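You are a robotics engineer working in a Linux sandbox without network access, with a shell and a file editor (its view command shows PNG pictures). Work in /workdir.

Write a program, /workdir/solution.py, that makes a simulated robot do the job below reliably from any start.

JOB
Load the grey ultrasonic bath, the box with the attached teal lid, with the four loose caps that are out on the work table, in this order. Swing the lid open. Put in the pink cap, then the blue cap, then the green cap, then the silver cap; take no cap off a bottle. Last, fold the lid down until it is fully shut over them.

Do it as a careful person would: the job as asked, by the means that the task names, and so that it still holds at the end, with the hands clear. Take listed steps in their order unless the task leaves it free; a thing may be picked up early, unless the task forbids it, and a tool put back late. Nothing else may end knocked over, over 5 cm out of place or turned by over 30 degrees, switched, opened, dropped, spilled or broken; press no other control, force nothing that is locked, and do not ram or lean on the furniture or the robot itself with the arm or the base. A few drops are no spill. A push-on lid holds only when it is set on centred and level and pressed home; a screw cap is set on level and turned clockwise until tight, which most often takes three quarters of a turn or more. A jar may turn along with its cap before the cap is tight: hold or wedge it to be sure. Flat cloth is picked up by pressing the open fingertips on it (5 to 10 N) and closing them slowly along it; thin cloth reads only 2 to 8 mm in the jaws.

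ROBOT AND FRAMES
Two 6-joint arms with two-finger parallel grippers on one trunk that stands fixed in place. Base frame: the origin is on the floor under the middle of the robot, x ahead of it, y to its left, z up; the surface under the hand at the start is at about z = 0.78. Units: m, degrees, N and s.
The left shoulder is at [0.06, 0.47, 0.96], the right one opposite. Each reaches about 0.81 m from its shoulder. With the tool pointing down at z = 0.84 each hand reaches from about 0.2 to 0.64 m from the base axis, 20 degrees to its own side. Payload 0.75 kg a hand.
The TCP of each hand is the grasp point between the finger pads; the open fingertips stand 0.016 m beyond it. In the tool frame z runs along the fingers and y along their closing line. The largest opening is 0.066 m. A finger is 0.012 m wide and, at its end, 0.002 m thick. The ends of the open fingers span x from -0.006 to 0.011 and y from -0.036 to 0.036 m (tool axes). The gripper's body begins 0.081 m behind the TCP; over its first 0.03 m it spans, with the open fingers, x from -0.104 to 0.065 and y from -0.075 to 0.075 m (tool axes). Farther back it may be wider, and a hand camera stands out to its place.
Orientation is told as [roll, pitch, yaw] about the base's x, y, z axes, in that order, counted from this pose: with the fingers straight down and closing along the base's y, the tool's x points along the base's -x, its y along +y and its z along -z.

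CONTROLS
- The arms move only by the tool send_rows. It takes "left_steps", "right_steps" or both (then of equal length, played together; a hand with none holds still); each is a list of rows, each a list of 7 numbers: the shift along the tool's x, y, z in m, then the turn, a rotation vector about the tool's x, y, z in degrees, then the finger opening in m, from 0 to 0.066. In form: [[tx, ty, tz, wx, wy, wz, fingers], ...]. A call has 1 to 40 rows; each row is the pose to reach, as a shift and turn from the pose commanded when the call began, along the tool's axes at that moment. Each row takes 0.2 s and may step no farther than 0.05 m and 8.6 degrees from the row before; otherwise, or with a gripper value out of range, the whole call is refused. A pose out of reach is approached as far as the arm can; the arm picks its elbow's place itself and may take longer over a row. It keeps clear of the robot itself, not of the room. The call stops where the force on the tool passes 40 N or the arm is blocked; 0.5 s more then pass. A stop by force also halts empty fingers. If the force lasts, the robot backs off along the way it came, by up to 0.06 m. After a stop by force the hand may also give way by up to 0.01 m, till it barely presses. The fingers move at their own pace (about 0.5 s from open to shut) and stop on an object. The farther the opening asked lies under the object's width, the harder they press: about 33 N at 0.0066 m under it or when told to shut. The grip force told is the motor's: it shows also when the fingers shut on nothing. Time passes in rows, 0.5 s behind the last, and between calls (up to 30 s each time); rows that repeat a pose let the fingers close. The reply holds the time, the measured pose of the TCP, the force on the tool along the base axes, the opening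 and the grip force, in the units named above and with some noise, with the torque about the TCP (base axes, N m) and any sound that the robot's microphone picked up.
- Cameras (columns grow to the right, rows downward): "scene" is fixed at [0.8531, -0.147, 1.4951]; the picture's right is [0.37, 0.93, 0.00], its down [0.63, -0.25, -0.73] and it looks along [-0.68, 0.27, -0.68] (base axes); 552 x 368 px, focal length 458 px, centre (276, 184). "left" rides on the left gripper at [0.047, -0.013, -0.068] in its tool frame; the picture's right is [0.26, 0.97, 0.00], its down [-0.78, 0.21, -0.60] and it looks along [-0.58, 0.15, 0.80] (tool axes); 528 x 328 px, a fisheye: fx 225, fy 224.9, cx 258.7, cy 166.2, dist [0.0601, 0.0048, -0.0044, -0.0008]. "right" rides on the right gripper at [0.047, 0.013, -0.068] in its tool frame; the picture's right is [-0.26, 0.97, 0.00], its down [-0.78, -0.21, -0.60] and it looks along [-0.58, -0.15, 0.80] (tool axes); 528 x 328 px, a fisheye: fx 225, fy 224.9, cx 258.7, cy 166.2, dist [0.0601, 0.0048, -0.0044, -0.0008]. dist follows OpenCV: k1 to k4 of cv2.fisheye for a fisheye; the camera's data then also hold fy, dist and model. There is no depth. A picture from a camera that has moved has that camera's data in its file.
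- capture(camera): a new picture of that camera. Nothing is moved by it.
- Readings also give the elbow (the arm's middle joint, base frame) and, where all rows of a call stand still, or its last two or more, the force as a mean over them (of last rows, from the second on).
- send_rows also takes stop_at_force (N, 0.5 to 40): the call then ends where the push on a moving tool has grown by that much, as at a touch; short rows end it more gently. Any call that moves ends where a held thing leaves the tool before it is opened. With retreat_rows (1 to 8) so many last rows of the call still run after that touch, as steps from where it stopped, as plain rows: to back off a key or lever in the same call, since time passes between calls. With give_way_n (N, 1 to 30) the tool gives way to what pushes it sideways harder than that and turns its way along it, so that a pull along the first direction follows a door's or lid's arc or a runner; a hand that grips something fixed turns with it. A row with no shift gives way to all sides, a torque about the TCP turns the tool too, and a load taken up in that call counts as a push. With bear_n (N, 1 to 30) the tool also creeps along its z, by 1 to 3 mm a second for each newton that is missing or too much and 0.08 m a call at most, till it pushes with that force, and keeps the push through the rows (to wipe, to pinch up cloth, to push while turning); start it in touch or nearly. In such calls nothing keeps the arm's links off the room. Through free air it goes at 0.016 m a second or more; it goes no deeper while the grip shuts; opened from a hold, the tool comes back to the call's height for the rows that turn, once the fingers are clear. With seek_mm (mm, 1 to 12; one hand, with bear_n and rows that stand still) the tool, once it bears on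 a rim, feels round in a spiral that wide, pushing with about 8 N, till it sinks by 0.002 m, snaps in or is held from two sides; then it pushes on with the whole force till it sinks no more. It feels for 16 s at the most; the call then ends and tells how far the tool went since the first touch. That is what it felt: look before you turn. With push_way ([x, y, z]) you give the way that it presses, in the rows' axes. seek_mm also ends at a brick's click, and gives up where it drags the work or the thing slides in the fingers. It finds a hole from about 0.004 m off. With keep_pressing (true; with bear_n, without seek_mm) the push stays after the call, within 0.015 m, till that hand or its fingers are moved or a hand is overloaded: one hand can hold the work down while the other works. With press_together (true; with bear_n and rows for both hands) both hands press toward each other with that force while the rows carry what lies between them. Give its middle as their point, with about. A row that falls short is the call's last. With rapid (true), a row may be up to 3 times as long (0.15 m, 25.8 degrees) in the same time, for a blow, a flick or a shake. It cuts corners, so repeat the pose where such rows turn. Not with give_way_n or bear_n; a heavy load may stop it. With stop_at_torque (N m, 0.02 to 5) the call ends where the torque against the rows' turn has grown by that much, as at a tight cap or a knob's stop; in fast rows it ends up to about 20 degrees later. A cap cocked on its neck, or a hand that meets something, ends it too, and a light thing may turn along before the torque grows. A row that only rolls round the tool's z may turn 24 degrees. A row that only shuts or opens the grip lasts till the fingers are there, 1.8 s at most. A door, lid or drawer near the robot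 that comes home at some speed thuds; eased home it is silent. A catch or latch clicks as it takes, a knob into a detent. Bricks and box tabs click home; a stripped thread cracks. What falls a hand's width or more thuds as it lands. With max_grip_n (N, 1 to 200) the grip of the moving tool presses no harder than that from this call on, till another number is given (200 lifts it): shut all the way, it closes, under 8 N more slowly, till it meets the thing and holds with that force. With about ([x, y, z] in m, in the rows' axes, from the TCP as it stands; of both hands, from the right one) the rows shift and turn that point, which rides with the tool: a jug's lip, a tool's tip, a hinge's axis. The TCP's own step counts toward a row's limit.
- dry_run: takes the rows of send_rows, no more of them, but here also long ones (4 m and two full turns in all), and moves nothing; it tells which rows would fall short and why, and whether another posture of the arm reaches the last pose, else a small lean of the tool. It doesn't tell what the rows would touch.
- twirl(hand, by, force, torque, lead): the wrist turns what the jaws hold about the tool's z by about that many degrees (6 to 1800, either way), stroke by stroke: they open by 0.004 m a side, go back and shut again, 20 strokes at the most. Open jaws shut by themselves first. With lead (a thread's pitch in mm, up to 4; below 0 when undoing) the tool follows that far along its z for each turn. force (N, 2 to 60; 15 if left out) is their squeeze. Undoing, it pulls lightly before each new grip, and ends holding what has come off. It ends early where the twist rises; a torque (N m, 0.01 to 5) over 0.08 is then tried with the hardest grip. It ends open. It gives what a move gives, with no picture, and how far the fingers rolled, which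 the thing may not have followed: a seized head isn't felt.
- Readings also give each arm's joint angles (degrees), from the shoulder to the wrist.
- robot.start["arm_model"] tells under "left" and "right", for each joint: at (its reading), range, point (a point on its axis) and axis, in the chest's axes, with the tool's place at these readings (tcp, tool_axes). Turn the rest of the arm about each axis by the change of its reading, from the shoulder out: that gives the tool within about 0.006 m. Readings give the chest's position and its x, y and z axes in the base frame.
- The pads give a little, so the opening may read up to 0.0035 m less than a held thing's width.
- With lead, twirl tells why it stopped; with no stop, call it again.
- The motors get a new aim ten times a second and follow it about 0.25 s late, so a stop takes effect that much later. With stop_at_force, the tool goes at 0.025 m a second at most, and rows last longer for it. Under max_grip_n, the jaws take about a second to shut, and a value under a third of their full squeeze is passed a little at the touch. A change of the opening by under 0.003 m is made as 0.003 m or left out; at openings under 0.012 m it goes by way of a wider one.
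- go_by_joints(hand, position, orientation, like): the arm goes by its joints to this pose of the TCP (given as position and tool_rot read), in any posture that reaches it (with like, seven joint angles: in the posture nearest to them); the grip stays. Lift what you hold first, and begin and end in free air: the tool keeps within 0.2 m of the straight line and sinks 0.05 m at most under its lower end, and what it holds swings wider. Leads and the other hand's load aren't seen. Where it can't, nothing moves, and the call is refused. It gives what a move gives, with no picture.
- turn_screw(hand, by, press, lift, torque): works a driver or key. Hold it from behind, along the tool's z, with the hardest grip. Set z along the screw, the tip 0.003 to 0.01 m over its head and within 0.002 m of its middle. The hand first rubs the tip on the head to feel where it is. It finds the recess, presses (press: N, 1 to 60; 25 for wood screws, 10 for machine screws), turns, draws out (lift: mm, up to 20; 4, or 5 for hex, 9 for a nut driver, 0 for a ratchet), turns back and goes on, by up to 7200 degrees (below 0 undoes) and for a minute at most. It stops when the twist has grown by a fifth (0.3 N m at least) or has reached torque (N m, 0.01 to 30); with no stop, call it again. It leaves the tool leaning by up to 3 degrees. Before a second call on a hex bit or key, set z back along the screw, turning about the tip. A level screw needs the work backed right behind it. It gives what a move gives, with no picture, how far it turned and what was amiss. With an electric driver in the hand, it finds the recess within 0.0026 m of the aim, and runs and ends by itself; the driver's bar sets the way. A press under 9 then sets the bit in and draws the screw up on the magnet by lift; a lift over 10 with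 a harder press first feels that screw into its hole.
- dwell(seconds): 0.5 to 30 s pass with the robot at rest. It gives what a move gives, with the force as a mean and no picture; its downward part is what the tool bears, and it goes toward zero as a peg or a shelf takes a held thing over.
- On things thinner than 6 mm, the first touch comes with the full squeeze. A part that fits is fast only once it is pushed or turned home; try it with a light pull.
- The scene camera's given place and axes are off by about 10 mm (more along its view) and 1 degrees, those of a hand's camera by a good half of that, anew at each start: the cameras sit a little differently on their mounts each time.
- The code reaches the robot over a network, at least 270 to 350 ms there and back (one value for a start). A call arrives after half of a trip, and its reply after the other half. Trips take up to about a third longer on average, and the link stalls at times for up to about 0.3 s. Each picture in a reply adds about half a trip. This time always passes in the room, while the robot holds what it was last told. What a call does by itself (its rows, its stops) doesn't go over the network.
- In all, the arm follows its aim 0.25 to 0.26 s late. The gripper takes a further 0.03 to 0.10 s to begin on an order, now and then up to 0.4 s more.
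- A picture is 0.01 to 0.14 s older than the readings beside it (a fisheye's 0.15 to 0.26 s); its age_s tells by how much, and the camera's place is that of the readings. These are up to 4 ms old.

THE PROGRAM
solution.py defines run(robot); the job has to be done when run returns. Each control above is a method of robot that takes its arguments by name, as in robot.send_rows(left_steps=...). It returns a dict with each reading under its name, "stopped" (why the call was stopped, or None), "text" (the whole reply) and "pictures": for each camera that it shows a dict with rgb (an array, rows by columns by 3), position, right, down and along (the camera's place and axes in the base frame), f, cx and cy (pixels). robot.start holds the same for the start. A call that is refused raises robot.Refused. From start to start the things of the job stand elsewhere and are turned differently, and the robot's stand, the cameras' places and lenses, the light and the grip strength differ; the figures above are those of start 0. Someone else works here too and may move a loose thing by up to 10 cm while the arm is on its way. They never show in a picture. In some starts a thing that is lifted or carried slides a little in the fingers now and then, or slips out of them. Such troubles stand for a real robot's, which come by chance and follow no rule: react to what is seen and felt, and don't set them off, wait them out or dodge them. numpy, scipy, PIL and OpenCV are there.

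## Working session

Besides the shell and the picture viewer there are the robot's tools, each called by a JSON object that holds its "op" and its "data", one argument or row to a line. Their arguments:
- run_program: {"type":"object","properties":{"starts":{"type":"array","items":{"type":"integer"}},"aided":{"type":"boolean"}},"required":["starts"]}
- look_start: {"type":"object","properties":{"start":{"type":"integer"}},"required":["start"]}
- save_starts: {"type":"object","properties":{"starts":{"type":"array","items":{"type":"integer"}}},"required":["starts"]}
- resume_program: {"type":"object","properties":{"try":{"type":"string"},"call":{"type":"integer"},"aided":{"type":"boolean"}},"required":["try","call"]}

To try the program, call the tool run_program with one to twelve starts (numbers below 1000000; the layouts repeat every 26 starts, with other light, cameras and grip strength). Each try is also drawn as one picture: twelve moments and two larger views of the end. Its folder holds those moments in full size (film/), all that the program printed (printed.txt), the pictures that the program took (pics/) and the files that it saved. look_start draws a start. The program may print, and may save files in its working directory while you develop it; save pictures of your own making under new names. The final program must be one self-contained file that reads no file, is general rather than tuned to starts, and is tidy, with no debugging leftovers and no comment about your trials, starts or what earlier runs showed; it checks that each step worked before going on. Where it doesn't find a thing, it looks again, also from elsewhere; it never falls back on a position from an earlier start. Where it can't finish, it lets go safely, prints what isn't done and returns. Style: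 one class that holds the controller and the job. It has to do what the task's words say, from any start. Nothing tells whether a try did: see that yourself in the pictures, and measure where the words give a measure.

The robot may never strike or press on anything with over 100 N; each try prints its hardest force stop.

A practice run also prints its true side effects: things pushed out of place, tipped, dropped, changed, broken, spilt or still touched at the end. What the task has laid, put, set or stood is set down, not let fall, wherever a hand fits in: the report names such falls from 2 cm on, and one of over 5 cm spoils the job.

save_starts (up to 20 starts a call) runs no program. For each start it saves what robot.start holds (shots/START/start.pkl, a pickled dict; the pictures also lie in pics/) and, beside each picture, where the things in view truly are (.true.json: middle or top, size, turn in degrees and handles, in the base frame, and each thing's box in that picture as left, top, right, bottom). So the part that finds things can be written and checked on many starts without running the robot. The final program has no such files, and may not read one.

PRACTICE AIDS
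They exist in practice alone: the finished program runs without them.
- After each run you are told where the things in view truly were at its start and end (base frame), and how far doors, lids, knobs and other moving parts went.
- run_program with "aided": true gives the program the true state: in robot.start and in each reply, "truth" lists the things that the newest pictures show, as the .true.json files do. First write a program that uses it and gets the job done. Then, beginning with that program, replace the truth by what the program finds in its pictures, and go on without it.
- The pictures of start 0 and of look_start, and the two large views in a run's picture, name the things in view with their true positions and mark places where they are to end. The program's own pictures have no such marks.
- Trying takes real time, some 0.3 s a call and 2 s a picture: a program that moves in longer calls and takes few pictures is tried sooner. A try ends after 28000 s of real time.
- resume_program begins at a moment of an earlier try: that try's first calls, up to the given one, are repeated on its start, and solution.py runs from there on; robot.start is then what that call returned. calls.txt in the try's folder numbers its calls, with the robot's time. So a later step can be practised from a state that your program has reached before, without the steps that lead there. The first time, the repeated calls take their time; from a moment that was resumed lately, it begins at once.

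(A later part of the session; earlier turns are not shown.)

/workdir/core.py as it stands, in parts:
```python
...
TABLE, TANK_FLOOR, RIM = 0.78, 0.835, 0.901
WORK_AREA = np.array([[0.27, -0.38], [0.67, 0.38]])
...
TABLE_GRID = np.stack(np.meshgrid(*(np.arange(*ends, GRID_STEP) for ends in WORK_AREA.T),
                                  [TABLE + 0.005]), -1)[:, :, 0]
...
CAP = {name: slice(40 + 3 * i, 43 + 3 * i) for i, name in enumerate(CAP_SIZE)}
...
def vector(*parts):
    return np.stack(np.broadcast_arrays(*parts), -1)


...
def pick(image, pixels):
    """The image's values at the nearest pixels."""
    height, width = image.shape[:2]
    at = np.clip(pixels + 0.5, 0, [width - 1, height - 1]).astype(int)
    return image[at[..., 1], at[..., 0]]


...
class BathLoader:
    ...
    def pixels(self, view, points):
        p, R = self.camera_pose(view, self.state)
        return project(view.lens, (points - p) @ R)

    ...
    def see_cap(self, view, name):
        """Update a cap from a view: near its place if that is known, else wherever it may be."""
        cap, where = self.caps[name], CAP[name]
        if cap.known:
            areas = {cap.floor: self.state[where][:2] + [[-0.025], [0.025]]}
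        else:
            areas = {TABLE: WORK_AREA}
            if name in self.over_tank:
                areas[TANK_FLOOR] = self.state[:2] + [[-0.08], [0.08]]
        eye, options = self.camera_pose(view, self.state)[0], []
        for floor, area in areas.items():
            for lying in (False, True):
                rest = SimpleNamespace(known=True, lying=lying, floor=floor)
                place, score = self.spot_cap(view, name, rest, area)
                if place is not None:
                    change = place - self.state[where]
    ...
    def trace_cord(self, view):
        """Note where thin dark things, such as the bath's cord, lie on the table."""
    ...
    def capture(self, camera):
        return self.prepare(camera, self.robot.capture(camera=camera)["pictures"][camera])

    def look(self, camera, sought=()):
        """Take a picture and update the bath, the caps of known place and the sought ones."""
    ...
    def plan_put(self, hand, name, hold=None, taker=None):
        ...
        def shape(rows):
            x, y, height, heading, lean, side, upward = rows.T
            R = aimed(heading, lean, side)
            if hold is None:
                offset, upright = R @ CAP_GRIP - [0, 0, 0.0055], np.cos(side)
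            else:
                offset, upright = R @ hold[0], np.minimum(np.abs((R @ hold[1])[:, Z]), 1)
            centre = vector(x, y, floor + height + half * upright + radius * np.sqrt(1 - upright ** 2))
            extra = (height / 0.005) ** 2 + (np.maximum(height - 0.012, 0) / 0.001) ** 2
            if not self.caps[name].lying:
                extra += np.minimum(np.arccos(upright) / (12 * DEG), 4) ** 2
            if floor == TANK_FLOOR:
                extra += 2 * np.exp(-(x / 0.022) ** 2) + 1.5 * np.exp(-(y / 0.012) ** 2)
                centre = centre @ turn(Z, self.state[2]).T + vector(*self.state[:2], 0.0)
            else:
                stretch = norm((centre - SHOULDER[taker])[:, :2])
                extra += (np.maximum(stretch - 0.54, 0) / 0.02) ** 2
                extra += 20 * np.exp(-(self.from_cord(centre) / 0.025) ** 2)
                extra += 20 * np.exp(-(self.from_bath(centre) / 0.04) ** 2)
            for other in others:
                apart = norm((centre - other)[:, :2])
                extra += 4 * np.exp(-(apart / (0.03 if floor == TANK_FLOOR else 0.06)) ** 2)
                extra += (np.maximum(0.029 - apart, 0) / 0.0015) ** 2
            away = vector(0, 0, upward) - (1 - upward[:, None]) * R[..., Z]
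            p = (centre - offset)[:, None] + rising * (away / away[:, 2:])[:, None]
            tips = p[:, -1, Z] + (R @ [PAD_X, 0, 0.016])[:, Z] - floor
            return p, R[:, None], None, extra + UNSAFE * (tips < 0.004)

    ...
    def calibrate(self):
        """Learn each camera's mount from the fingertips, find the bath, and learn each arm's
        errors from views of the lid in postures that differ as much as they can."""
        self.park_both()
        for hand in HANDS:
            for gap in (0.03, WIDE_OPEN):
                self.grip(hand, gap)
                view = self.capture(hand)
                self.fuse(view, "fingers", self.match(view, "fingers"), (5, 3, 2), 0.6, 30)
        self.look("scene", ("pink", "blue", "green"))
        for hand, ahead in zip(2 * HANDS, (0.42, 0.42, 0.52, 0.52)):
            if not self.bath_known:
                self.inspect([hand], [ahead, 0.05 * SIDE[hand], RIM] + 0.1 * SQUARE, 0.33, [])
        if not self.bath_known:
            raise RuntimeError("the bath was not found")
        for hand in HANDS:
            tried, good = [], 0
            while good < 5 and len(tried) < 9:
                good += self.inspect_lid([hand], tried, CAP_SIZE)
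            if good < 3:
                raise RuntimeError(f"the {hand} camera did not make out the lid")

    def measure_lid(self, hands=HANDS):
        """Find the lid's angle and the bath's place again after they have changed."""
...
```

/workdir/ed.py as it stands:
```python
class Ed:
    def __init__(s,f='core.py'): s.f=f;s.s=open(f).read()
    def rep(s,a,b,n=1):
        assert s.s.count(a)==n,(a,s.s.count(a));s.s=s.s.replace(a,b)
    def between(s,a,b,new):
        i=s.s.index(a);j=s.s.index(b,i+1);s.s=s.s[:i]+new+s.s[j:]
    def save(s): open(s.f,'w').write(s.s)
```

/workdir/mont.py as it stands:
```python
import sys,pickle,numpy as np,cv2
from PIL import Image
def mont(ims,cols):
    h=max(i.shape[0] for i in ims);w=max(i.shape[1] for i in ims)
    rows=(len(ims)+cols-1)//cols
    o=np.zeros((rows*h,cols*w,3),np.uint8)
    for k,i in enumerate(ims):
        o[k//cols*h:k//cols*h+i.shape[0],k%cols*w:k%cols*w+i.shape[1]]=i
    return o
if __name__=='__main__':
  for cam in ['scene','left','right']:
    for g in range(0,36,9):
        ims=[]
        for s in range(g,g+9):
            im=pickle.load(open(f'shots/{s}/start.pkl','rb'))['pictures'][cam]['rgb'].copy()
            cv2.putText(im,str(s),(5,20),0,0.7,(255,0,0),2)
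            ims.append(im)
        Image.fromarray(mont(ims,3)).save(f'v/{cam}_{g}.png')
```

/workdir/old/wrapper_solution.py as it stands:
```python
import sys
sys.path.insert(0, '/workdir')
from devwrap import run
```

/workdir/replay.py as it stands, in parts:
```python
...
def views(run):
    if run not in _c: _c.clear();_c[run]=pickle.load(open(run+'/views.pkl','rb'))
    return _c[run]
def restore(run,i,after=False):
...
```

View /workdir/v/a.png

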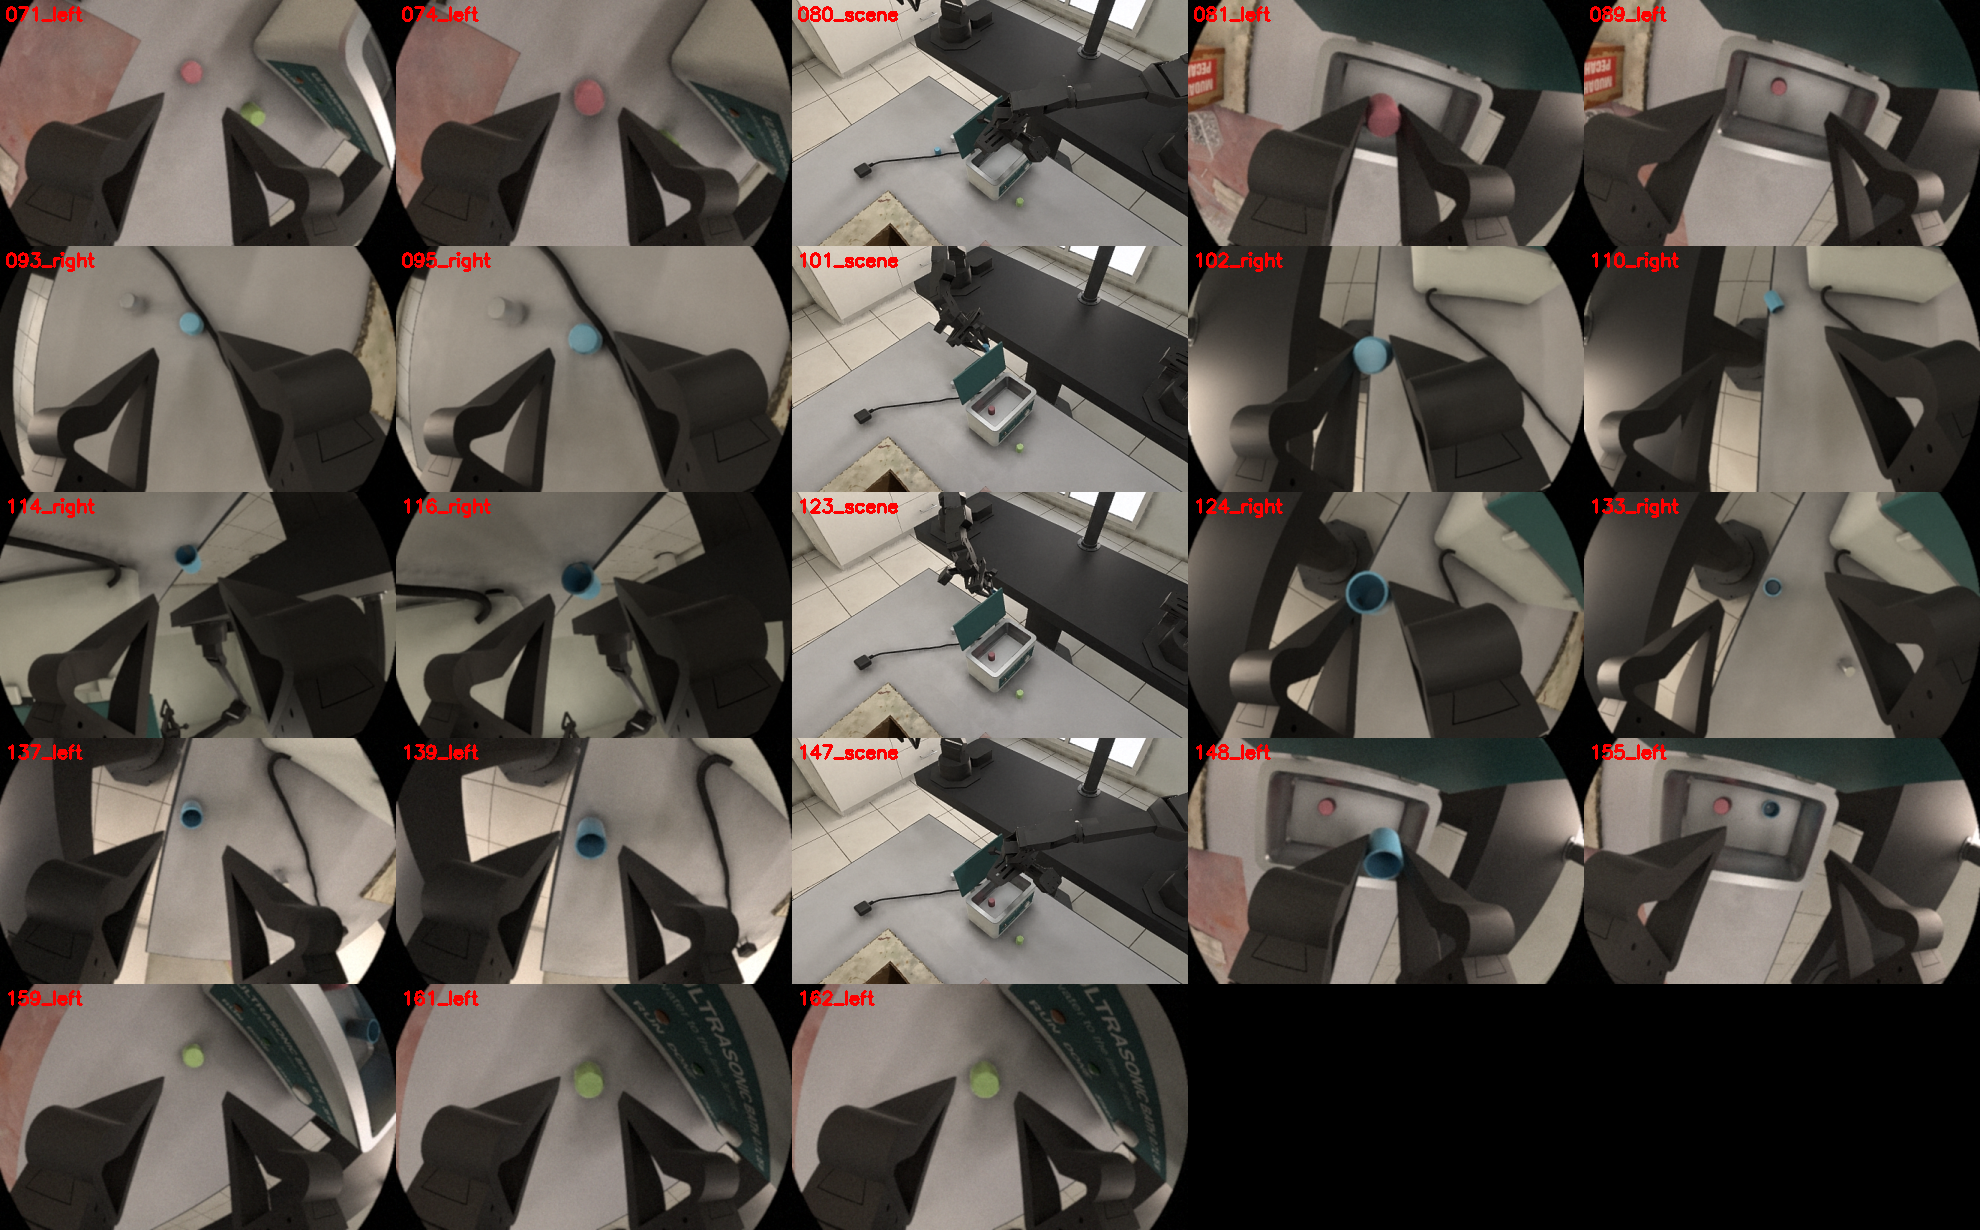

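```bash
cd /workdir && cat replay.py simplan.py simall.sh; python3 - <<'E'
import glob,re
for d in sorted(glob.glob('runs/01[4-9]_*')+glob.glob('runs/020_*')):
    t=open(d+'/trace.txt').read();n=int(d.split('start')[1])
    out=[]
    for m in re.finditer(r'deliver\((\w+), <(\w+)  c=([\d.]+) \[([^\]]*)\]',t):
        c=[float(x) for x in m[4].split(',')]
        if c[0]>0.2: out.append(f"{m[1][0]}{m[2][0]}({c[0]:.3f},{c[1]:.3f}) c{m[3]}")
    if out: print(d[5:],'L',n%26,*out)
E
```

```text
import sys,pickle,numpy as np,cv2,core,glob
from core import *
from mont import mont
from types import SimpleNamespace as NS
np.set_printoptions(precision=3,suppress=True,linewidth=220)
_c={}
def views(run):
    if run not in _c: _c.clear();_c[run]=pickle.load(open(run+'/views.pkl','rb'))
    return _c[run]
def restore(run,i,after=False):
    V=views(run);d=V[i];L=BathLoader(NS(start=d["reading"],Refused=KeyError))
    for h in HANDS:
        e=next(x for x in V if x['camera']==h);L.reading=e['reading'];L.white=dict(d['white']);L.prepare(h,e['lens'])
    L.reading=d['reading'];L.white=dict(d['white'])
    L.state=(d['after'] if after else d['state']).copy();L.covariance=d['cov'].copy()
    for k,c in d['caps_after' if after else 'caps'].items(): vars(L.caps[k]).update(c)
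    L.bath_known=i>4;L.held=d.get('held')
    return L,L.prepare(d['camera'],d['lens'])
def kinds(v,part):
    im=v.lens['rgb'].copy();k=v.kinds[part]
    im[k==1]=(0.5*im[k==1]+[0,127,0]).astype(np.uint8);im[k==0]=(0.5*im[k==0]+[0,0,127]).astype(np.uint8);return im
if __name__=='__main__':
    ims=[]
    for i in map(int,sys.argv[3:]):
        L,v=restore(sys.argv[1],i);im=kinds(v,sys.argv[2]);cv2.putText(im,str(i),(5,20),0,.7,(255,0,0),2);ims.append(im);print(i,L.white[v.camera])
    cv2.imwrite('v/a.png',mont(ims,3)[...,::-1])
# offline: plan all transfers and routes from recorded states after the lid was opened; check the routes finely
from replay import *
import time
names='table clutter robot walls button hinges lid posts bar'.split()
def put_at(L,h,q):
    p,R,_=forward(h,q-L.state[OFFSETS[h]]);L.reading=dict(L.reading)
    L.reading[h+'_position']=p;L.reading[h+'_tool_rot']=Rotation.from_matrix(R@DOWN).as_euler('xyz',degrees=True)
def route(L,h,a,b,gap):
    put_at(L,h,a);L.gap[h]=gap;t=time.time()
    try: r=L.plan_route(h,b)
    except RuntimeError: return 'NOWAY!!'
    t=time.time()-t;q=subdivide(h,np.vstack([a,r]),0.004,DEG);c=L.clearances(h,q,gap).min(1);p=forward(h,q)[0]
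    e=min(c[0],c[-1])
    return f"{c.min()*1000:.0f}/{e*1000:.0f} z{p[:,2].max():.2f} {t:.1f}s"+('!!' if c.min()<min(e-0.003,0.012) else '')
shift=float(sys.argv[1]);rng=np.random.default_rng(int(sys.argv[2]))
for run in sys.argv[3:]:
    V=views(run);i=next(i for i,d in enumerate(V) if 'after' in d and d['after'][3]>1.5 and d['camera']!='scene')
    L,v=restore(run,i,True);park={h:inverse(h,PARKING[h],DOWN)+L.state[OFFSETS[h]] for h in HANDS};print(run,L.state[:3])
    for name in CAP_SIZE:
        if not L.caps[name].known: print('  unknown',name);continue
        for _ in range(100):
            if not shift: break
            a=rng.uniform(0,6.3);c=L.cap_centre(name)+shift*np.sqrt(rng.uniform())*np.array([np.cos(a),np.sin(a),0])
            if L.from_bath(c)>0.025 and all(norm(c-o)>0.035 for o in L.other_caps(name,TABLE)): L.state[CAP[name]][:2]=c[:2];break
        for k in range(3):
            t=time.time();plan=L.plan_transfer(name,True);t=time.time()-t
            if plan is None: print('  ',name,'NO PLAN!!',L.cap_centre(name),L.from_bath(L.cap_centre(name)));break
            take,put=plan.take,plan.put;h=take.hand;hold=L.hold_of(name,take.path[-1],h)
            r1=route(L,h,park[h],take.path[0],take.gap);L.caps[name].known=False;L.held=(h,name)
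            r2=route(L,h,take.path[0],put.path[0],0.02);L.held=None
            p,R,_=forward(h,put.path[-1]);L.state[CAP[name]][:2]=(p+R@hold[0])[:2];L.caps[name].known=True;L.caps[name].floor=put.floor
            r3=route(L,h,put.path[0],park[h],put.gap)
            print(f'   {name:6s} {h:5s} pick {take.cost:4.1f} put {put.cost:4.1f} {"tank " if put.floor>TABLE else "RELAY"} {t:.1f}s | {r1} | {r2} | {r3}',flush=True)
            if put.floor>TABLE: break
A="runs/014_start12 runs/014_start2 runs/014_start24 runs/014_start3 runs/015_start1 runs/015_start10 runs/015_start11 runs/015_start13 runs/015_start14 runs/015_start15 runs/015_start4 runs/015_start5 runs/015_start6"; B="runs/015_start7 runs/015_start8 runs/015_start9 runs/016_start1040 runs/016_start16 runs/016_start17 runs/016_start18 runs/016_start19 runs/016_start20 runs/016_start21 runs/016_start22 runs/016_start23 runs/016_start25"; export OMP_NUM_THREADS=1; python3 simplan.py $1 $2 $A > s0.txt 2>&1 & python3 simplan.py $1 $2 $B > s1.txt 2>&1; wait
014_start12 L 12 br(0.295,0.001) c0.0
014_start2 L 2 br(0.290,0.003) c0.1 sr(0.290,0.032) c0.0
014_start24 L 24 sr(0.290,0.082) c0.0
014_start3 L 3 pl(0.290,0.021) c0.8 gl(0.290,0.022) c1.0
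015_start10 L 10 br(0.334,0.095) c0.0
015_start11 L 11 br(0.290,-0.040) c6.0
015_start13 L 13 br(0.290,-0.022) c0.4
015_start15 L 15 br(0.293,0.116) c0.0 sr(0.290,0.138) c0.1
016_start16 L 16 gl(0.290,0.073) c11.6
016_start17 L 17 pl(0.290,0.016) c0.1 sr(0.303,0.136) c0.0
016_start19 L 19 gl(0.290,0.023) c0.6
016_start20 L 20 br(0.295,-0.035) c2.0 sr(0.298,-0.018) c5.9
016_start5033 L 15 br(0.307,0.077) c0.1 sr(0.331,0.002) c0.2
017_start29 L 3 pl(0.301,-0.133) c1.2
017_start30 L 4 sr(0.290,-0.036) c7.8
017_start33 L 7 br(0.312,0.154) c0.5
018_start36 L 10 br(0.290,0.038) c0.0 sr(0.302,-0.250) c0.0 sr(0.290,-0.138) c0.0 sr(0.380,-0.201) c0.0
018_start37 L 11 br(0.290,0.039) c5.0 sr(0.290,-0.067) c7.0
018_start38 L 12 br(0.304,0.003) c0.0 sr(0.296,0.011) c0.0
018_start39 L 13 br(0.290,-0.027) c0.6
018_start40 L 14 gl(0.290,0.066) c7.5
018_start41 L 15 br(0.294,0.104) c0.1 br(0.290,-0.005) c0.0 sr(0.293,-0.003) c0.0
018_start43 L 17 pl(0.290,0.015) c0.1
019_start54 L 2 br(0.290,-0.017) c0.0 sr(0.293,0.027) c0.0
019_start55 L 3 pl(0.290,0.026) c1.9
019_start63 L 11 sr(0.290,-0.076) c8.8
019_start64 L 12 br(0.290,-0.016) c0.2
019_start65 L 13 br(0.302,0.168) c0.4 sr(0.299,-0.031) c1.6
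019_start67 L 15 br(0.290,0.057) c0.0 sr(0.293,0.045) c0.0
019_start69 L 17 pl(0.290,0.019) c0.1
020_start1047 L 7 br(0.319,0.172) c0.4
020_start1050 L 10 br(0.372,0.139) c0.4
020_start1052 L 12 br(0.290,0.015) c0.0
020_start1055 L 15 br(0.295,0.136) c0.0 sr(0.323,-0.000) c0.2
020_start1057 L 17 pl(0.290,0.011) c0.1
```

```bash
cd /workdir && python3 - <<'E'
from replay import *
ims=[]
for run in ['runs/020_start1055','runs/020_start1050','runs/020_start1044','runs/020_start1057']:
    V=views(run);i=max(k for k,v in enumerate(V) if v['camera']=='scene' and 'after' in v)
    L,v=restore(run,i,True)
    xs=np.arange(0.1,0.8,0.001);ys=np.arange(-0.5,0.5,0.001)
    P=vector(*np.meshgrid(xs,ys),TABLE);px=L.pixels(v,P).astype(np.float32)
    im=cv2.remap(v.lens['rgb'],px[...,0],px[...,1],cv2.INTER_LINEAR)
    for x in (0.2,0.25,0.3,0.35,0.6,0.7):
        k=int((x-0.1)*1000);im[::6,k]=(255,0,0);cv2.putText(im,str(x),(k-15,20+int(x*100)%10*4),0,.5,(255,0,0),1)
    cv2.putText(im,run[5:],(5,980),0,.8,(255,0,0),2)
    ims.append(cv2.resize(im,None,fx=.7,fy=.7,interpolation=cv2.INTER_AREA))
cv2.imwrite('v/a.png',np.hstack(ims)[...,::-1])
E
```

```text
(no output)
```

View /workdir/v/a.png

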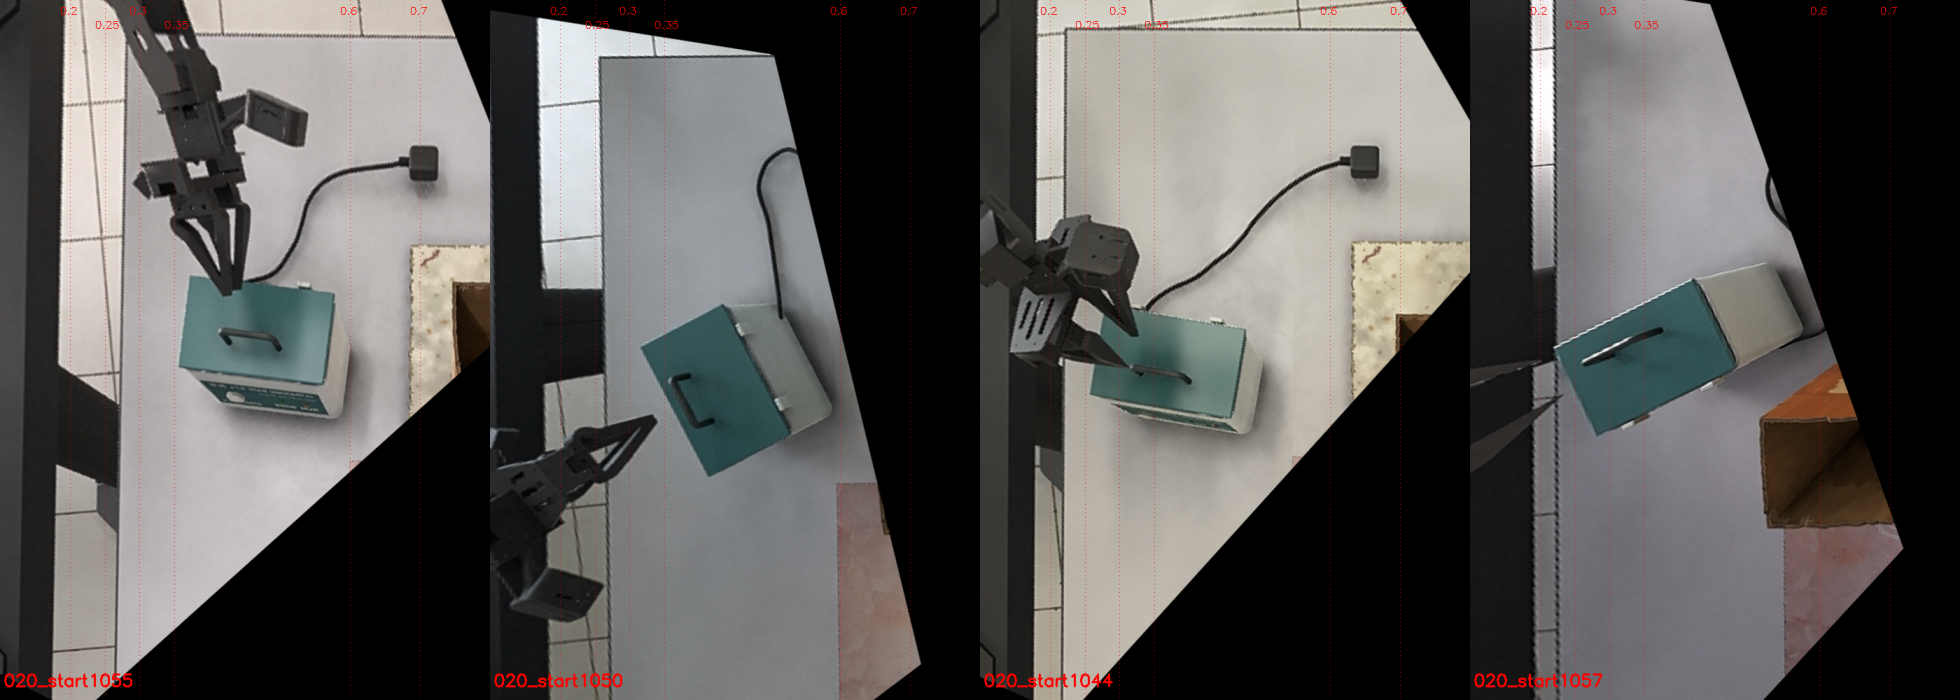

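```bash
cd /workdir && for d in runs/01[4569]_* runs/020_*; do x=$(grep -o " [pbgs]LT\?(" $d/trace.txt | sort | uniq -c | tr '\n' ' '); [ -n "$x" ] && echo $d $x; done
python3 - <<'E'
from ed import Ed
e=Ed()
e.rep("""    def from_cord(self, points):
""","""    def find_table_edge(self, view):
        \"\"\"Note how far ahead the table begins: at the last line that runs along its whole front.\"\"\"
        ahead = np.arange(0.18, 0.38, 0.002)
        pixels = self.pixels(view, vector(*np.meshgrid(ahead, np.arange(-0.36, 0.36, 0.01)), TABLE))
        light = np.log(pick(view.smooth[..., 1], pixels) + 6)
        steps = cv2.morphologyEx(light, cv2.MORPH_GRADIENT, np.ones((1, 7), np.uint8)) > 0.1
        shown = pick(view.valid, pixels)
        lines = (steps & shown).sum(0) > 0.55 * shown.sum(0)
        if lines.any():
            self.table_edge = ahead[lines].max() - 0.008

    def from_cord(self, points):
""")
e.rep("""        self.cord = np.zeros(TABLE_GRID""","""        self.table_edge = WORK_AREA[0, X]
        self.cord = np.zeros(TABLE_GRID""")
e.save()
E
cat > tedge.py <<'E'
from replay import *
for run in sys.argv[1:]:
    V=views(run);i=next(k for k,v in enumerate(V) if v['camera']=='scene')
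    j=next(k for k,v in enumerate(V) if 'after' in v and v['after'][3]>0.3)-3
    L,v=restore(run,i,True);L.table_edge=9;L.find_table_edge(v);a=L.table_edge
    L.state=V[j].get('after',V[j]['state']).copy();L.table_edge=9;L.find_table_edge(v)
    print(run[5:],'L',int(run.split('start')[1])%26,f"raw {a:.3f} calibrated {L.table_edge:.3f} pink-edge {L.state[CAP['pink']][0]-L.table_edge:.3f}")
E
python3 tedge.py runs/01[45689]_* runs/020_*
```

```text
runs/014_start24 4 bL( 7 sL(
runs/015_start1 1 bL(
runs/015_start13 1 pL(
runs/015_start15 4 sLT(
runs/015_start4 2 bL(
runs/015_start7 1 gL( 4 pL(
runs/015_start8 4 pL(
runs/015_start9 3 gL(
runs/016_start1040 1 pL(
runs/016_start16 4 gL( 2 pL(
runs/016_start20 3 bL( 11 sL(
runs/016_start22 4 sL(
runs/016_start77777 1 bL(
runs/019_start63 2 bLT(
runs/019_start76 6 pLT(
runs/020_start1041 4 bLT(
runs/020_start1048 2 pLT(
runs/020_start1051 5 sLT(
runs/020_start1052 8 bLT(
runs/020_start1057 4 gLT(
014_start12 L 12 raw 0.216 calibrated 0.216 pink-edge 0.269
014_start2 L 2 raw 0.228 calibrated 0.224 pink-edge 0.269
014_start24 L 24 raw 0.218 calibrated 0.216 pink-edge 0.269
014_start3 L 3 raw 0.220 calibrated 0.214 pink-edge 0.265
015_start1 L 1 raw 0.228 calibrated 0.226 pink-edge 0.267
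015_start10 L 10 raw 0.254 calibrated 0.266 pink-edge 0.271
015_start11 L 11 raw 0.200 calibrated 0.210 pink-edge 0.269
015_start13 L 13 raw 0.206 calibrated 0.216 pink-edge 0.264
015_start14 L 14 raw 0.198 calibrated 0.220 pink-edge 0.270
015_start15 L 15 raw 0.264 calibrated 0.266 pink-edge 0.270
015_start4 L 4 raw 0.224 calibrated 0.218 pink-edge 0.269
015_start5 L 5 raw 0.196 calibrated 0.206 pink-edge 0.272
015_start6 L 6 raw 0.208 calibrated 0.226 pink-edge 0.266
015_start7 L 7 raw 0.228 calibrated 0.216 pink-edge 0.269
015_start8 L 8 raw 0.206 calibrated 0.220 pink-edge 0.274
015_start9 L 9 raw 0.204 calibrated 0.216 pink-edge 0.273
016_start1040 L 0 raw 0.236 calibrated 0.218 pink-edge 0.269
016_start16 L 16 raw 0.202 calibrated 0.202 pink-edge 0.284
016_start17 L 17 raw 0.206 calibrated 0.216 pink-edge 0.269
016_start18 L 18 raw 0.202 calibrated 0.220 pink-edge 0.269
016_start19 L 19 raw 0.218 calibrated 0.228 pink-edge 0.267
016_start20 L 20 raw 0.272 calibrated 0.268 pink-edge 0.272
016_start21 L 21 raw 0.222 calibrated 0.220 pink-edge 0.271
016_start22 L 22 raw 0.224 calibrated 0.222 pink-edge 0.263
016_start23 L 23 raw 0.210 calibrated 0.220 pink-edge 0.266
016_start25 L 25 raw 0.222 calibrated 0.216 pink-edge 0.266
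016_start5033 L 15 raw 0.284 calibrated 0.270 pink-edge 0.267
016_start77777 L 11 raw 0.234 calibrated 0.214 pink-edge 0.267
018_start36 L 10 raw 0.262 calibrated 0.266 pink-edge 0.271
018_start37 L 11 raw 0.232 calibrated 0.214 pink-edge 0.269
018_start38 L 12 raw 0.220 calibrated 0.216 pink-edge 0.269
018_start39 L 13 raw 0.206 calibrated 0.212 pink-edge 0.268
018_start40 L 14 raw 0.242 calibrated 0.216 pink-edge 0.276
018_start41 L 15 raw 0.268 calibrated 0.268 pink-edge 0.268
018_start42 L 16 raw 0.244 calibrated 0.218 pink-edge 0.268
018_start43 L 17 raw 0.226 calibrated 0.216 pink-edge 0.269
019_start54 L 2 raw 0.228 calibrated 0.222 pink-edge 0.267
019_start55 L 3 raw 0.224 calibrated 0.214 pink-edge 0.267
019_start59 L 7 raw 0.224 calibrated 0.216 pink-edge 0.269
019_start62 L 10 raw 0.266 calibrated 0.264 pink-edge 0.272
019_start63 L 11 raw 0.244 calibrated 0.216 pink-edge 0.267
019_start64 L 12 raw 0.180 calibrated 0.212 pink-edge 0.273
019_start65 L 13 raw 0.216 calibrated 0.218 pink-edge 0.265
019_start66 L 14 raw 0.232 calibrated 0.224 pink-edge 0.270
019_start67 L 15 raw 0.258 calibrated 0.266 pink-edge 0.269
019_start68 L 16 raw 0.224 calibrated 0.214 pink-edge 0.271
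019_start69 L 17 raw 0.212 calibrated 0.218 pink-edge 0.267
019_start76 L 24 raw 0.210 calibrated 0.216 pink-edge 0.270
020_start1041 L 1 raw 0.216 calibrated 0.226 pink-edge 0.266
020_start1044 L 4 raw 0.220 calibrated 0.218 pink-edge 0.268
020_start1045 L 5 raw 0.226 calibrated 0.208 pink-edge 0.269
020_start1046 L 6 raw 0.214 calibrated 0.222 pink-edge 0.269
020_start1047 L 7 raw 0.228 calibrated 0.222 pink-edge 0.268
020_start1048 L 8 raw 0.240 calibrated 0.224 pink-edge 0.266
020_start1049 L 9 raw 0.226 calibrated 0.218 pink-edge 0.273
020_start1050 L 10 raw 0.252 calibrated 0.262 pink-edge 0.273
020_start1051 L 11 raw 0.216 calibrated 0.214 pink-edge 0.269
020_start1052 L 12 raw 0.224 calibrated 0.220 pink-edge 0.268
020_start1055 L 15 raw 0.274 calibrated 0.272 pink-edge 0.268
020_start1057 L 17 raw 0.218 calibrated 0.218 pink-edge 0.266
```

```bash
cd /workdir && python3 - <<'E'
from ed import Ed
e=Ed()
e.rep("        self.table_edge = WORK_AREA[0, X]\n","        self.table = WORK_AREA.copy()\n")
e.rep("            self.table_edge = ahead[lines].max() - 0.008\n","            self.table[0, X] = ahead[lines].max() - 0.008\n")
e.rep("            areas = {TABLE: WORK_AREA}\n","            areas = {TABLE: self.table + [[0.01, 0], [0, 0]]}\n")
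e.rep("""                extra += 20 * np.exp(-(self.from_cord(centre) / 0.025) ** 2)
""","""                extra += (np.maximum(self.table[0, X] + 0.07 - x, 0) / 0.012) ** 2
                extra += 20 * np.exp(-(self.from_cord(centre) / 0.025) ** 2)
""")
e.rep("""        self.look("scene", ("pink", "blue", "green"))
""","""        overview = self.capture("scene")
        self.look("scene", ("pink", "blue", "green"))
""")
e.rep("""                raise RuntimeError(f"the {hand} camera did not make out the lid")
""","""                raise RuntimeError(f"the {hand} camera did not make out the lid")
        self.find_table_edge(overview)
""")
e.save()
e=Ed('simplan.py')
e.rep("    L,v=restore(run,i,True);park=","    L,v=restore(run,i,True);L.trace_cord(v);L.trace_cord(restore(run,next(k for k,d in enumerate(V) if d['camera']=='scene' and 'after' in d),True)[1]);L.table[0,0]=L.state[CAP['pink']][0]-0.269;park=")
e.rep("""{"tank " if put.floor>TABLE else "RELAY"}""","""{"tank " if put.floor>TABLE else "RELAY"+str(put.choice[:2])}""")
e.save()
E
export OMP_NUM_THREADS=1; python3 simplan.py 0 1 runs/016_start20 runs/015_start10 runs/020_start1055 > s0.txt 2>&1 & OMP_NUM_THREADS=1 python3 simplan.py 0 2 runs/020_start1050 runs/019_start67 runs/019_start62 runs/016_start20 > s1.txt 2>&1; wait; cut -c1-150 s0.txt s1.txt; grep -n "plan_transfer\|deliver" runs/016_start20/trace.txt | cut -c1-300
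```

```text
runs/016_start20 [ 0.415  0.086 -3.147]
   pink   left  pick  0.1 put  1.2 tank  3.3s | 47/47 z1.10 0.0s | 47/47 z0.98 0.3s | 51/51 z1.10 0.0s
   blue   right pick  2.2 put  5.3 RELAY[ 0.334 -0.034] 5.5s | 50/50 z1.10 0.0s | 47/54 z0.91 0.0s | 85/85 z1.10 0.0s
   blue   left  pick  6.7 put  3.1 tank  5.7s | 17/17 z1.12 0.3s | 17/17 z1.09 0.3s | 50/50 z1.10 0.0s
   green  left  pick  0.7 put  8.0 tank  3.4s | 47/47 z1.10 0.0s | 29/29 z0.98 0.3s | 29/29 z1.10 0.0s
   silver right pick  0.7 put  5.1 RELAY[ 0.334 -0.034] 9.0s | 53/53 z1.10 0.0s | 64/64 z0.91 0.0s | 64/64 z1.10 0.0s
   silver left  pick  6.4 put 11.9 tank  7.9s | 18/18 z1.25 0.3s | 18/18 z1.08 0.3s | 29/29 z1.10 0.0s
runs/015_start10 [ 0.506  0.038 -2.041]
   pink   left  pick  0.4 put  2.3 tank  2.5s | 40/40 z1.10 0.0s | 40/46 z0.99 0.3s | 49/49 z1.10 0.0s
   blue   right pick  2.4 put  0.0 RELAY[0.338 0.086] 5.7s | 39/39 z1.10 0.0s | 38/38 z0.98 0.3s | 38/38 z1.10 0.0s
   blue   left  pick  0.2 put  7.7 tank  3.4s | 49/49 z1.10 0.0s | 44/49 z0.99 0.3s | 57/57 z1.10 0.0s
   green  left  pick  0.2 put 10.1 tank  4.6s | 38/38 z1.10 0.0s | 42/44 z0.98 0.2s | 55/55 z1.10 0.0s
   silver right pick  0.0 put 17.3 tank  5.2s | 46/46 z1.10 0.0s | 35/36 z0.99 0.3s | 34/36 z1.10 0.0s
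runs/020_start1055 [ 0.506  0.035 -3.013]
   pink   left  pick  0.2 put  5.6 tank  2.8s | 46/46 z1.10 0.0s | 40/46 z0.97 0.2s | 54/54 z1.10 0.0s
   blue   right pick  1.5 put  0.2 RELAY[0.341 0.148] 5.5s | 46/46 z1.10 0.0s | 39/46 z0.99 0.2s | 50/69 z1.10 0.2s
   blue   left  pick  0.3 put  2.5 tank  2.3s | 53/53 z1.10 0.0s | 40/50 z0.97 0.2s | 53/53 z1.10 0.0s
   green  left  pick  0.0 put 12.6 tank  5.0s | 54/54 z1.10 0.0s | 46/55 z0.98 0.3s | 57/57 z1.11 0.0s
   silver right pick  0.6 put  0.1 RELAY[0.341 0.146] 8.9s | 48/49 z1.10 0.0s | 38/49 z0.96 0.3s | 48/66 z1.10 0.3s
   silver left  pick  0.4 put 12.6 tank  4.1s | 53/53 z1.10 0.0s | 44/50 z0.98 0.2s | 52/52 z1.10 0.0s
runs/020_start1050 [ 0.504  0.037 -2.038]
   pink   left  pick  0.4 put  6.2 tank  2.8s | 35/35 z1.10 0.0s | 41/42 z0.98 0.3s | 59/59 z1.10 0.0s
   blue   right pick  1.4 put 13.1 tank  6.0s | 42/42 z1.10 0.0s | 40/48 z1.01 0.3s | 31/49 z1.10 0.0s
   green  left  pick  0.5 put 10.3 tank  5.2s | 53/53 z1.10 0.0s | 49/49 z0.99 0.3s | 50/50 z1.10 0.0s
   silver right pick  0.1 put 16.8 tank  5.8s | 50/50 z1.10 0.0s | 41/47 z0.99 0.3s | 38/47 z1.10 0.0s
runs/019_start67 [ 0.504  0.037 -3.011]
   pink   left  pick  0.3 put  4.2 tank  2.8s | 45/45 z1.10 0.0s | 45/45 z0.97 0.3s | 55/55 z1.10 0.0s
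   blue   right pick  2.8 put  0.3 RELAY[0.335 0.005] 4.5s | 52/52 z1.10 0.0s | 38/51 z0.91 0.3s | 41/51 z1.10 0.0s
   blue   left  pick  0.3 put  2.0 tank  2.4s | 39/39 z1.10 0.3s | 39/39 z0.99 0.3s | 51/51 z1.10 0.0s
   green  left  pick  0.0 put 12.9 tank  4.8s | 54/54 z1.10 0.0s | 50/50 z0.98 0.3s | 50/50 z1.11 0.0s
   silver right pick  0.6 put  0.1 RELAY[0.337 0.148] 9.8s | 53/53 z1.10 0.0s | 38/61 z0.99 0.3s | 38/61 z1.10 0.3s
   silver left  pick  0.0 put 15.7 tank  4.4s | 54/54 z1.10 0.0s | 51/54 z0.98 0.3s | 54/54 z1.11 0.0s
runs/019_start62 [ 0.507  0.034 -2.035]
   pink   left  pick  0.2 put  6.7 tank  2.7s | 53/53 z1.10 0.0s | 45/55 z0.98 0.3s | 58/58 z1.10 0.0s
   blue   right pick  2.9 put  0.0 RELAY[0.337 0.092] 5.8s | 22/22 z1.10 0.0s | 21/22 z1.07 0.3s | 52/64 z1.10 0.0s
   blue   left  pick  0.2 put  5.9 tank  3.3s | 49/49 z1.10 0.0s | 39/49 z0.97 0.3s | 56/56 z1.10 0.0s
   green  left  pick  0.1 put  8.6 tank  3.1s | 54/54 z1.10 0.0s | 38/53 z0.99 0.2s | 53/53 z1.10 0.0s
   silver right pick  0.1 put 18.2 tank  5.2s | 54/54 z1.10 0.0s | 38/38 z0.99 0.3s | 28/38 z1.11 0.0s
runs/016_start20 [ 0.415  0.086 -3.147]
   pink   left  pick  0.1 put  1.2 tank  3.2s | 47/47 z1.10 0.0s | 47/47 z0.98 0.3s | 51/51 z1.10 0.0s
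   blue   right pick  2.2 put  5.3 RELAY[ 0.334 -0.034] 5.6s | 50/50 z1.10 0.0s | 47/54 z0.91 0.0s | 85/85 z1.10 0.0s
   blue   left  pick  6.7 put  3.1 tank  5.3s | 17/17 z1.12 0.3s | 17/17 z1.09 0.2s | 50/50 z1.10 0.0s
   green  left  pick  0.7 put  8.0 tank  2.9s | 47/47 z1.10 0.0s | 29/29 z0.98 0.2s | 29/29 z1.10 0.0s
   silver right pick  0.7 put  5.1 RELAY[ 0.334 -0.034] 8.5s | 53/53 z1.10 0.0s | 64/64 z0.91 0.0s | 64/64 z1.10 0.0s
   silver left  pick  6.4 put 11.9 tank  8.0s | 18/18 z1.25 0.3s | 18/18 z1.08 0.3s | 29/29 z1.10 0.0s
41:  53  142.1   plan_transfer(pink, True) = [<left  c=0.1 [1.196, 0.254, 0.0, 0.0]>, <left  c=1.3 [0.025, 0.017, 0.002, 1.563, 0.293, 0.062, 0.025]>] [2.7s]
51:  60  158.9   deliver(pink, <left  c=1.3 [0.025, 0.017, 0.002, 1.563, 0.293, 0.062, 0.025]>, [[0.002, -0.0, 0.014], [0.253, -0.0, -0.968]])
70:  70  181.0   plan_transfer(blue, True) = [<right  c=2.2 [2.165, -0.768, -0.031, 0.017]>, <right  c=2.0 [0.295, -0.035, 0.001, 2.028, -0.756, 0.008, 0.156]>] [3.3s]
80:  81  206.3   deliver(blue, <right  c=2.0 [0.295, -0.035, 0.001, 2.028, -0.756, 0.008, 0.156]>, [[0.008, -0.0, 0.009], [-0.745, -0.0, -0.667]])
96:  95  234.9   plan_transfer(blue, True) = [<left  c=1.8 [-1.119, 0.019, 0.029, 0.031]>, <left  c=2.9 [-0.026, 0.017, 0.002, 1.582, 0.257, -0.093, 0.839]>] [2.9s]
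106: 102  256.9   deliver(blue, <left  c=2.9 [-0.026, 0.017, 0.002, 1.582, 0.257, -0.093, 0.839]>, [[0.004, 0.0, 0.012], [0.011, 0.0, -1.0]])
123: 114  293.6   plan_transfer(green, True) = [<left  c=0.4 [-1.304, -0.19, 0.0, 0.0]>, <left  c=7.5 [0.02, -0.012, 0.006, 1.643, -0.033, -0.059, 0.207]>] [2.6s]
133: 121  309.2   deliver(green, <left  c=7.5 [0.02, -0.012, 0.006, 1.643, -0.033, -0.059, 0.207]>, [[0.004, 0.0, 0.013], [-0.185, 0.0, -0.983]])
153: 131  335.6   plan_transfer(silver, True) = [<left  c=10.0 [-0.477, -0.768, 0.219, 0.634]>, <left  c=7.7 [-0.043, -0.015, 0.006, 1.696, -0.055, -0.239, 0.871]>] [4.0s]
165: 135  361.9   plan_transfer(silver, True) = [<right  c=1.2 [1.401, -0.812, 0.0, 0.0]>, <right  c=5.9 [0.298, -0.018, 0.004, 1.679, -0.738, 0.021, 0.31]>] [4.3s]
175: 142  380.8   deliver(silver, <right  c=5.9 [0.298, -0.018, 0.004, 1.679, -0.738, 0.021, 0.31]>, [[0.008, 0.0, 0.011], [-0.725, -0.0, -0.689]])
191: 152  402.8   plan_transfer(silver, True) = [<left  c=0.0 [-1.791, 0.014, 0.001, 0.114]>, <left  c=6.3 [-0.039, -0.014, 0.004, 1.638, -0.047, -0.163, 0.582]>] [2.8s]
201: 159  423.6   deliver(silver, <left  c=6.3 [-0.039, -0.014, 0.004, 1.638, -0.047, -0.163, 0.582]>, [[0.003, 0.0, 0.013], [0.018, -0.0, -1.0]])
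```

```bash
cd /workdir && cp old/wrapper_solution.py solution.py && python3 -c "import devwrap" && ls faults.txt 2>&1
```

```text
ls: cannot access 'faults.txt': No such file or directory
```

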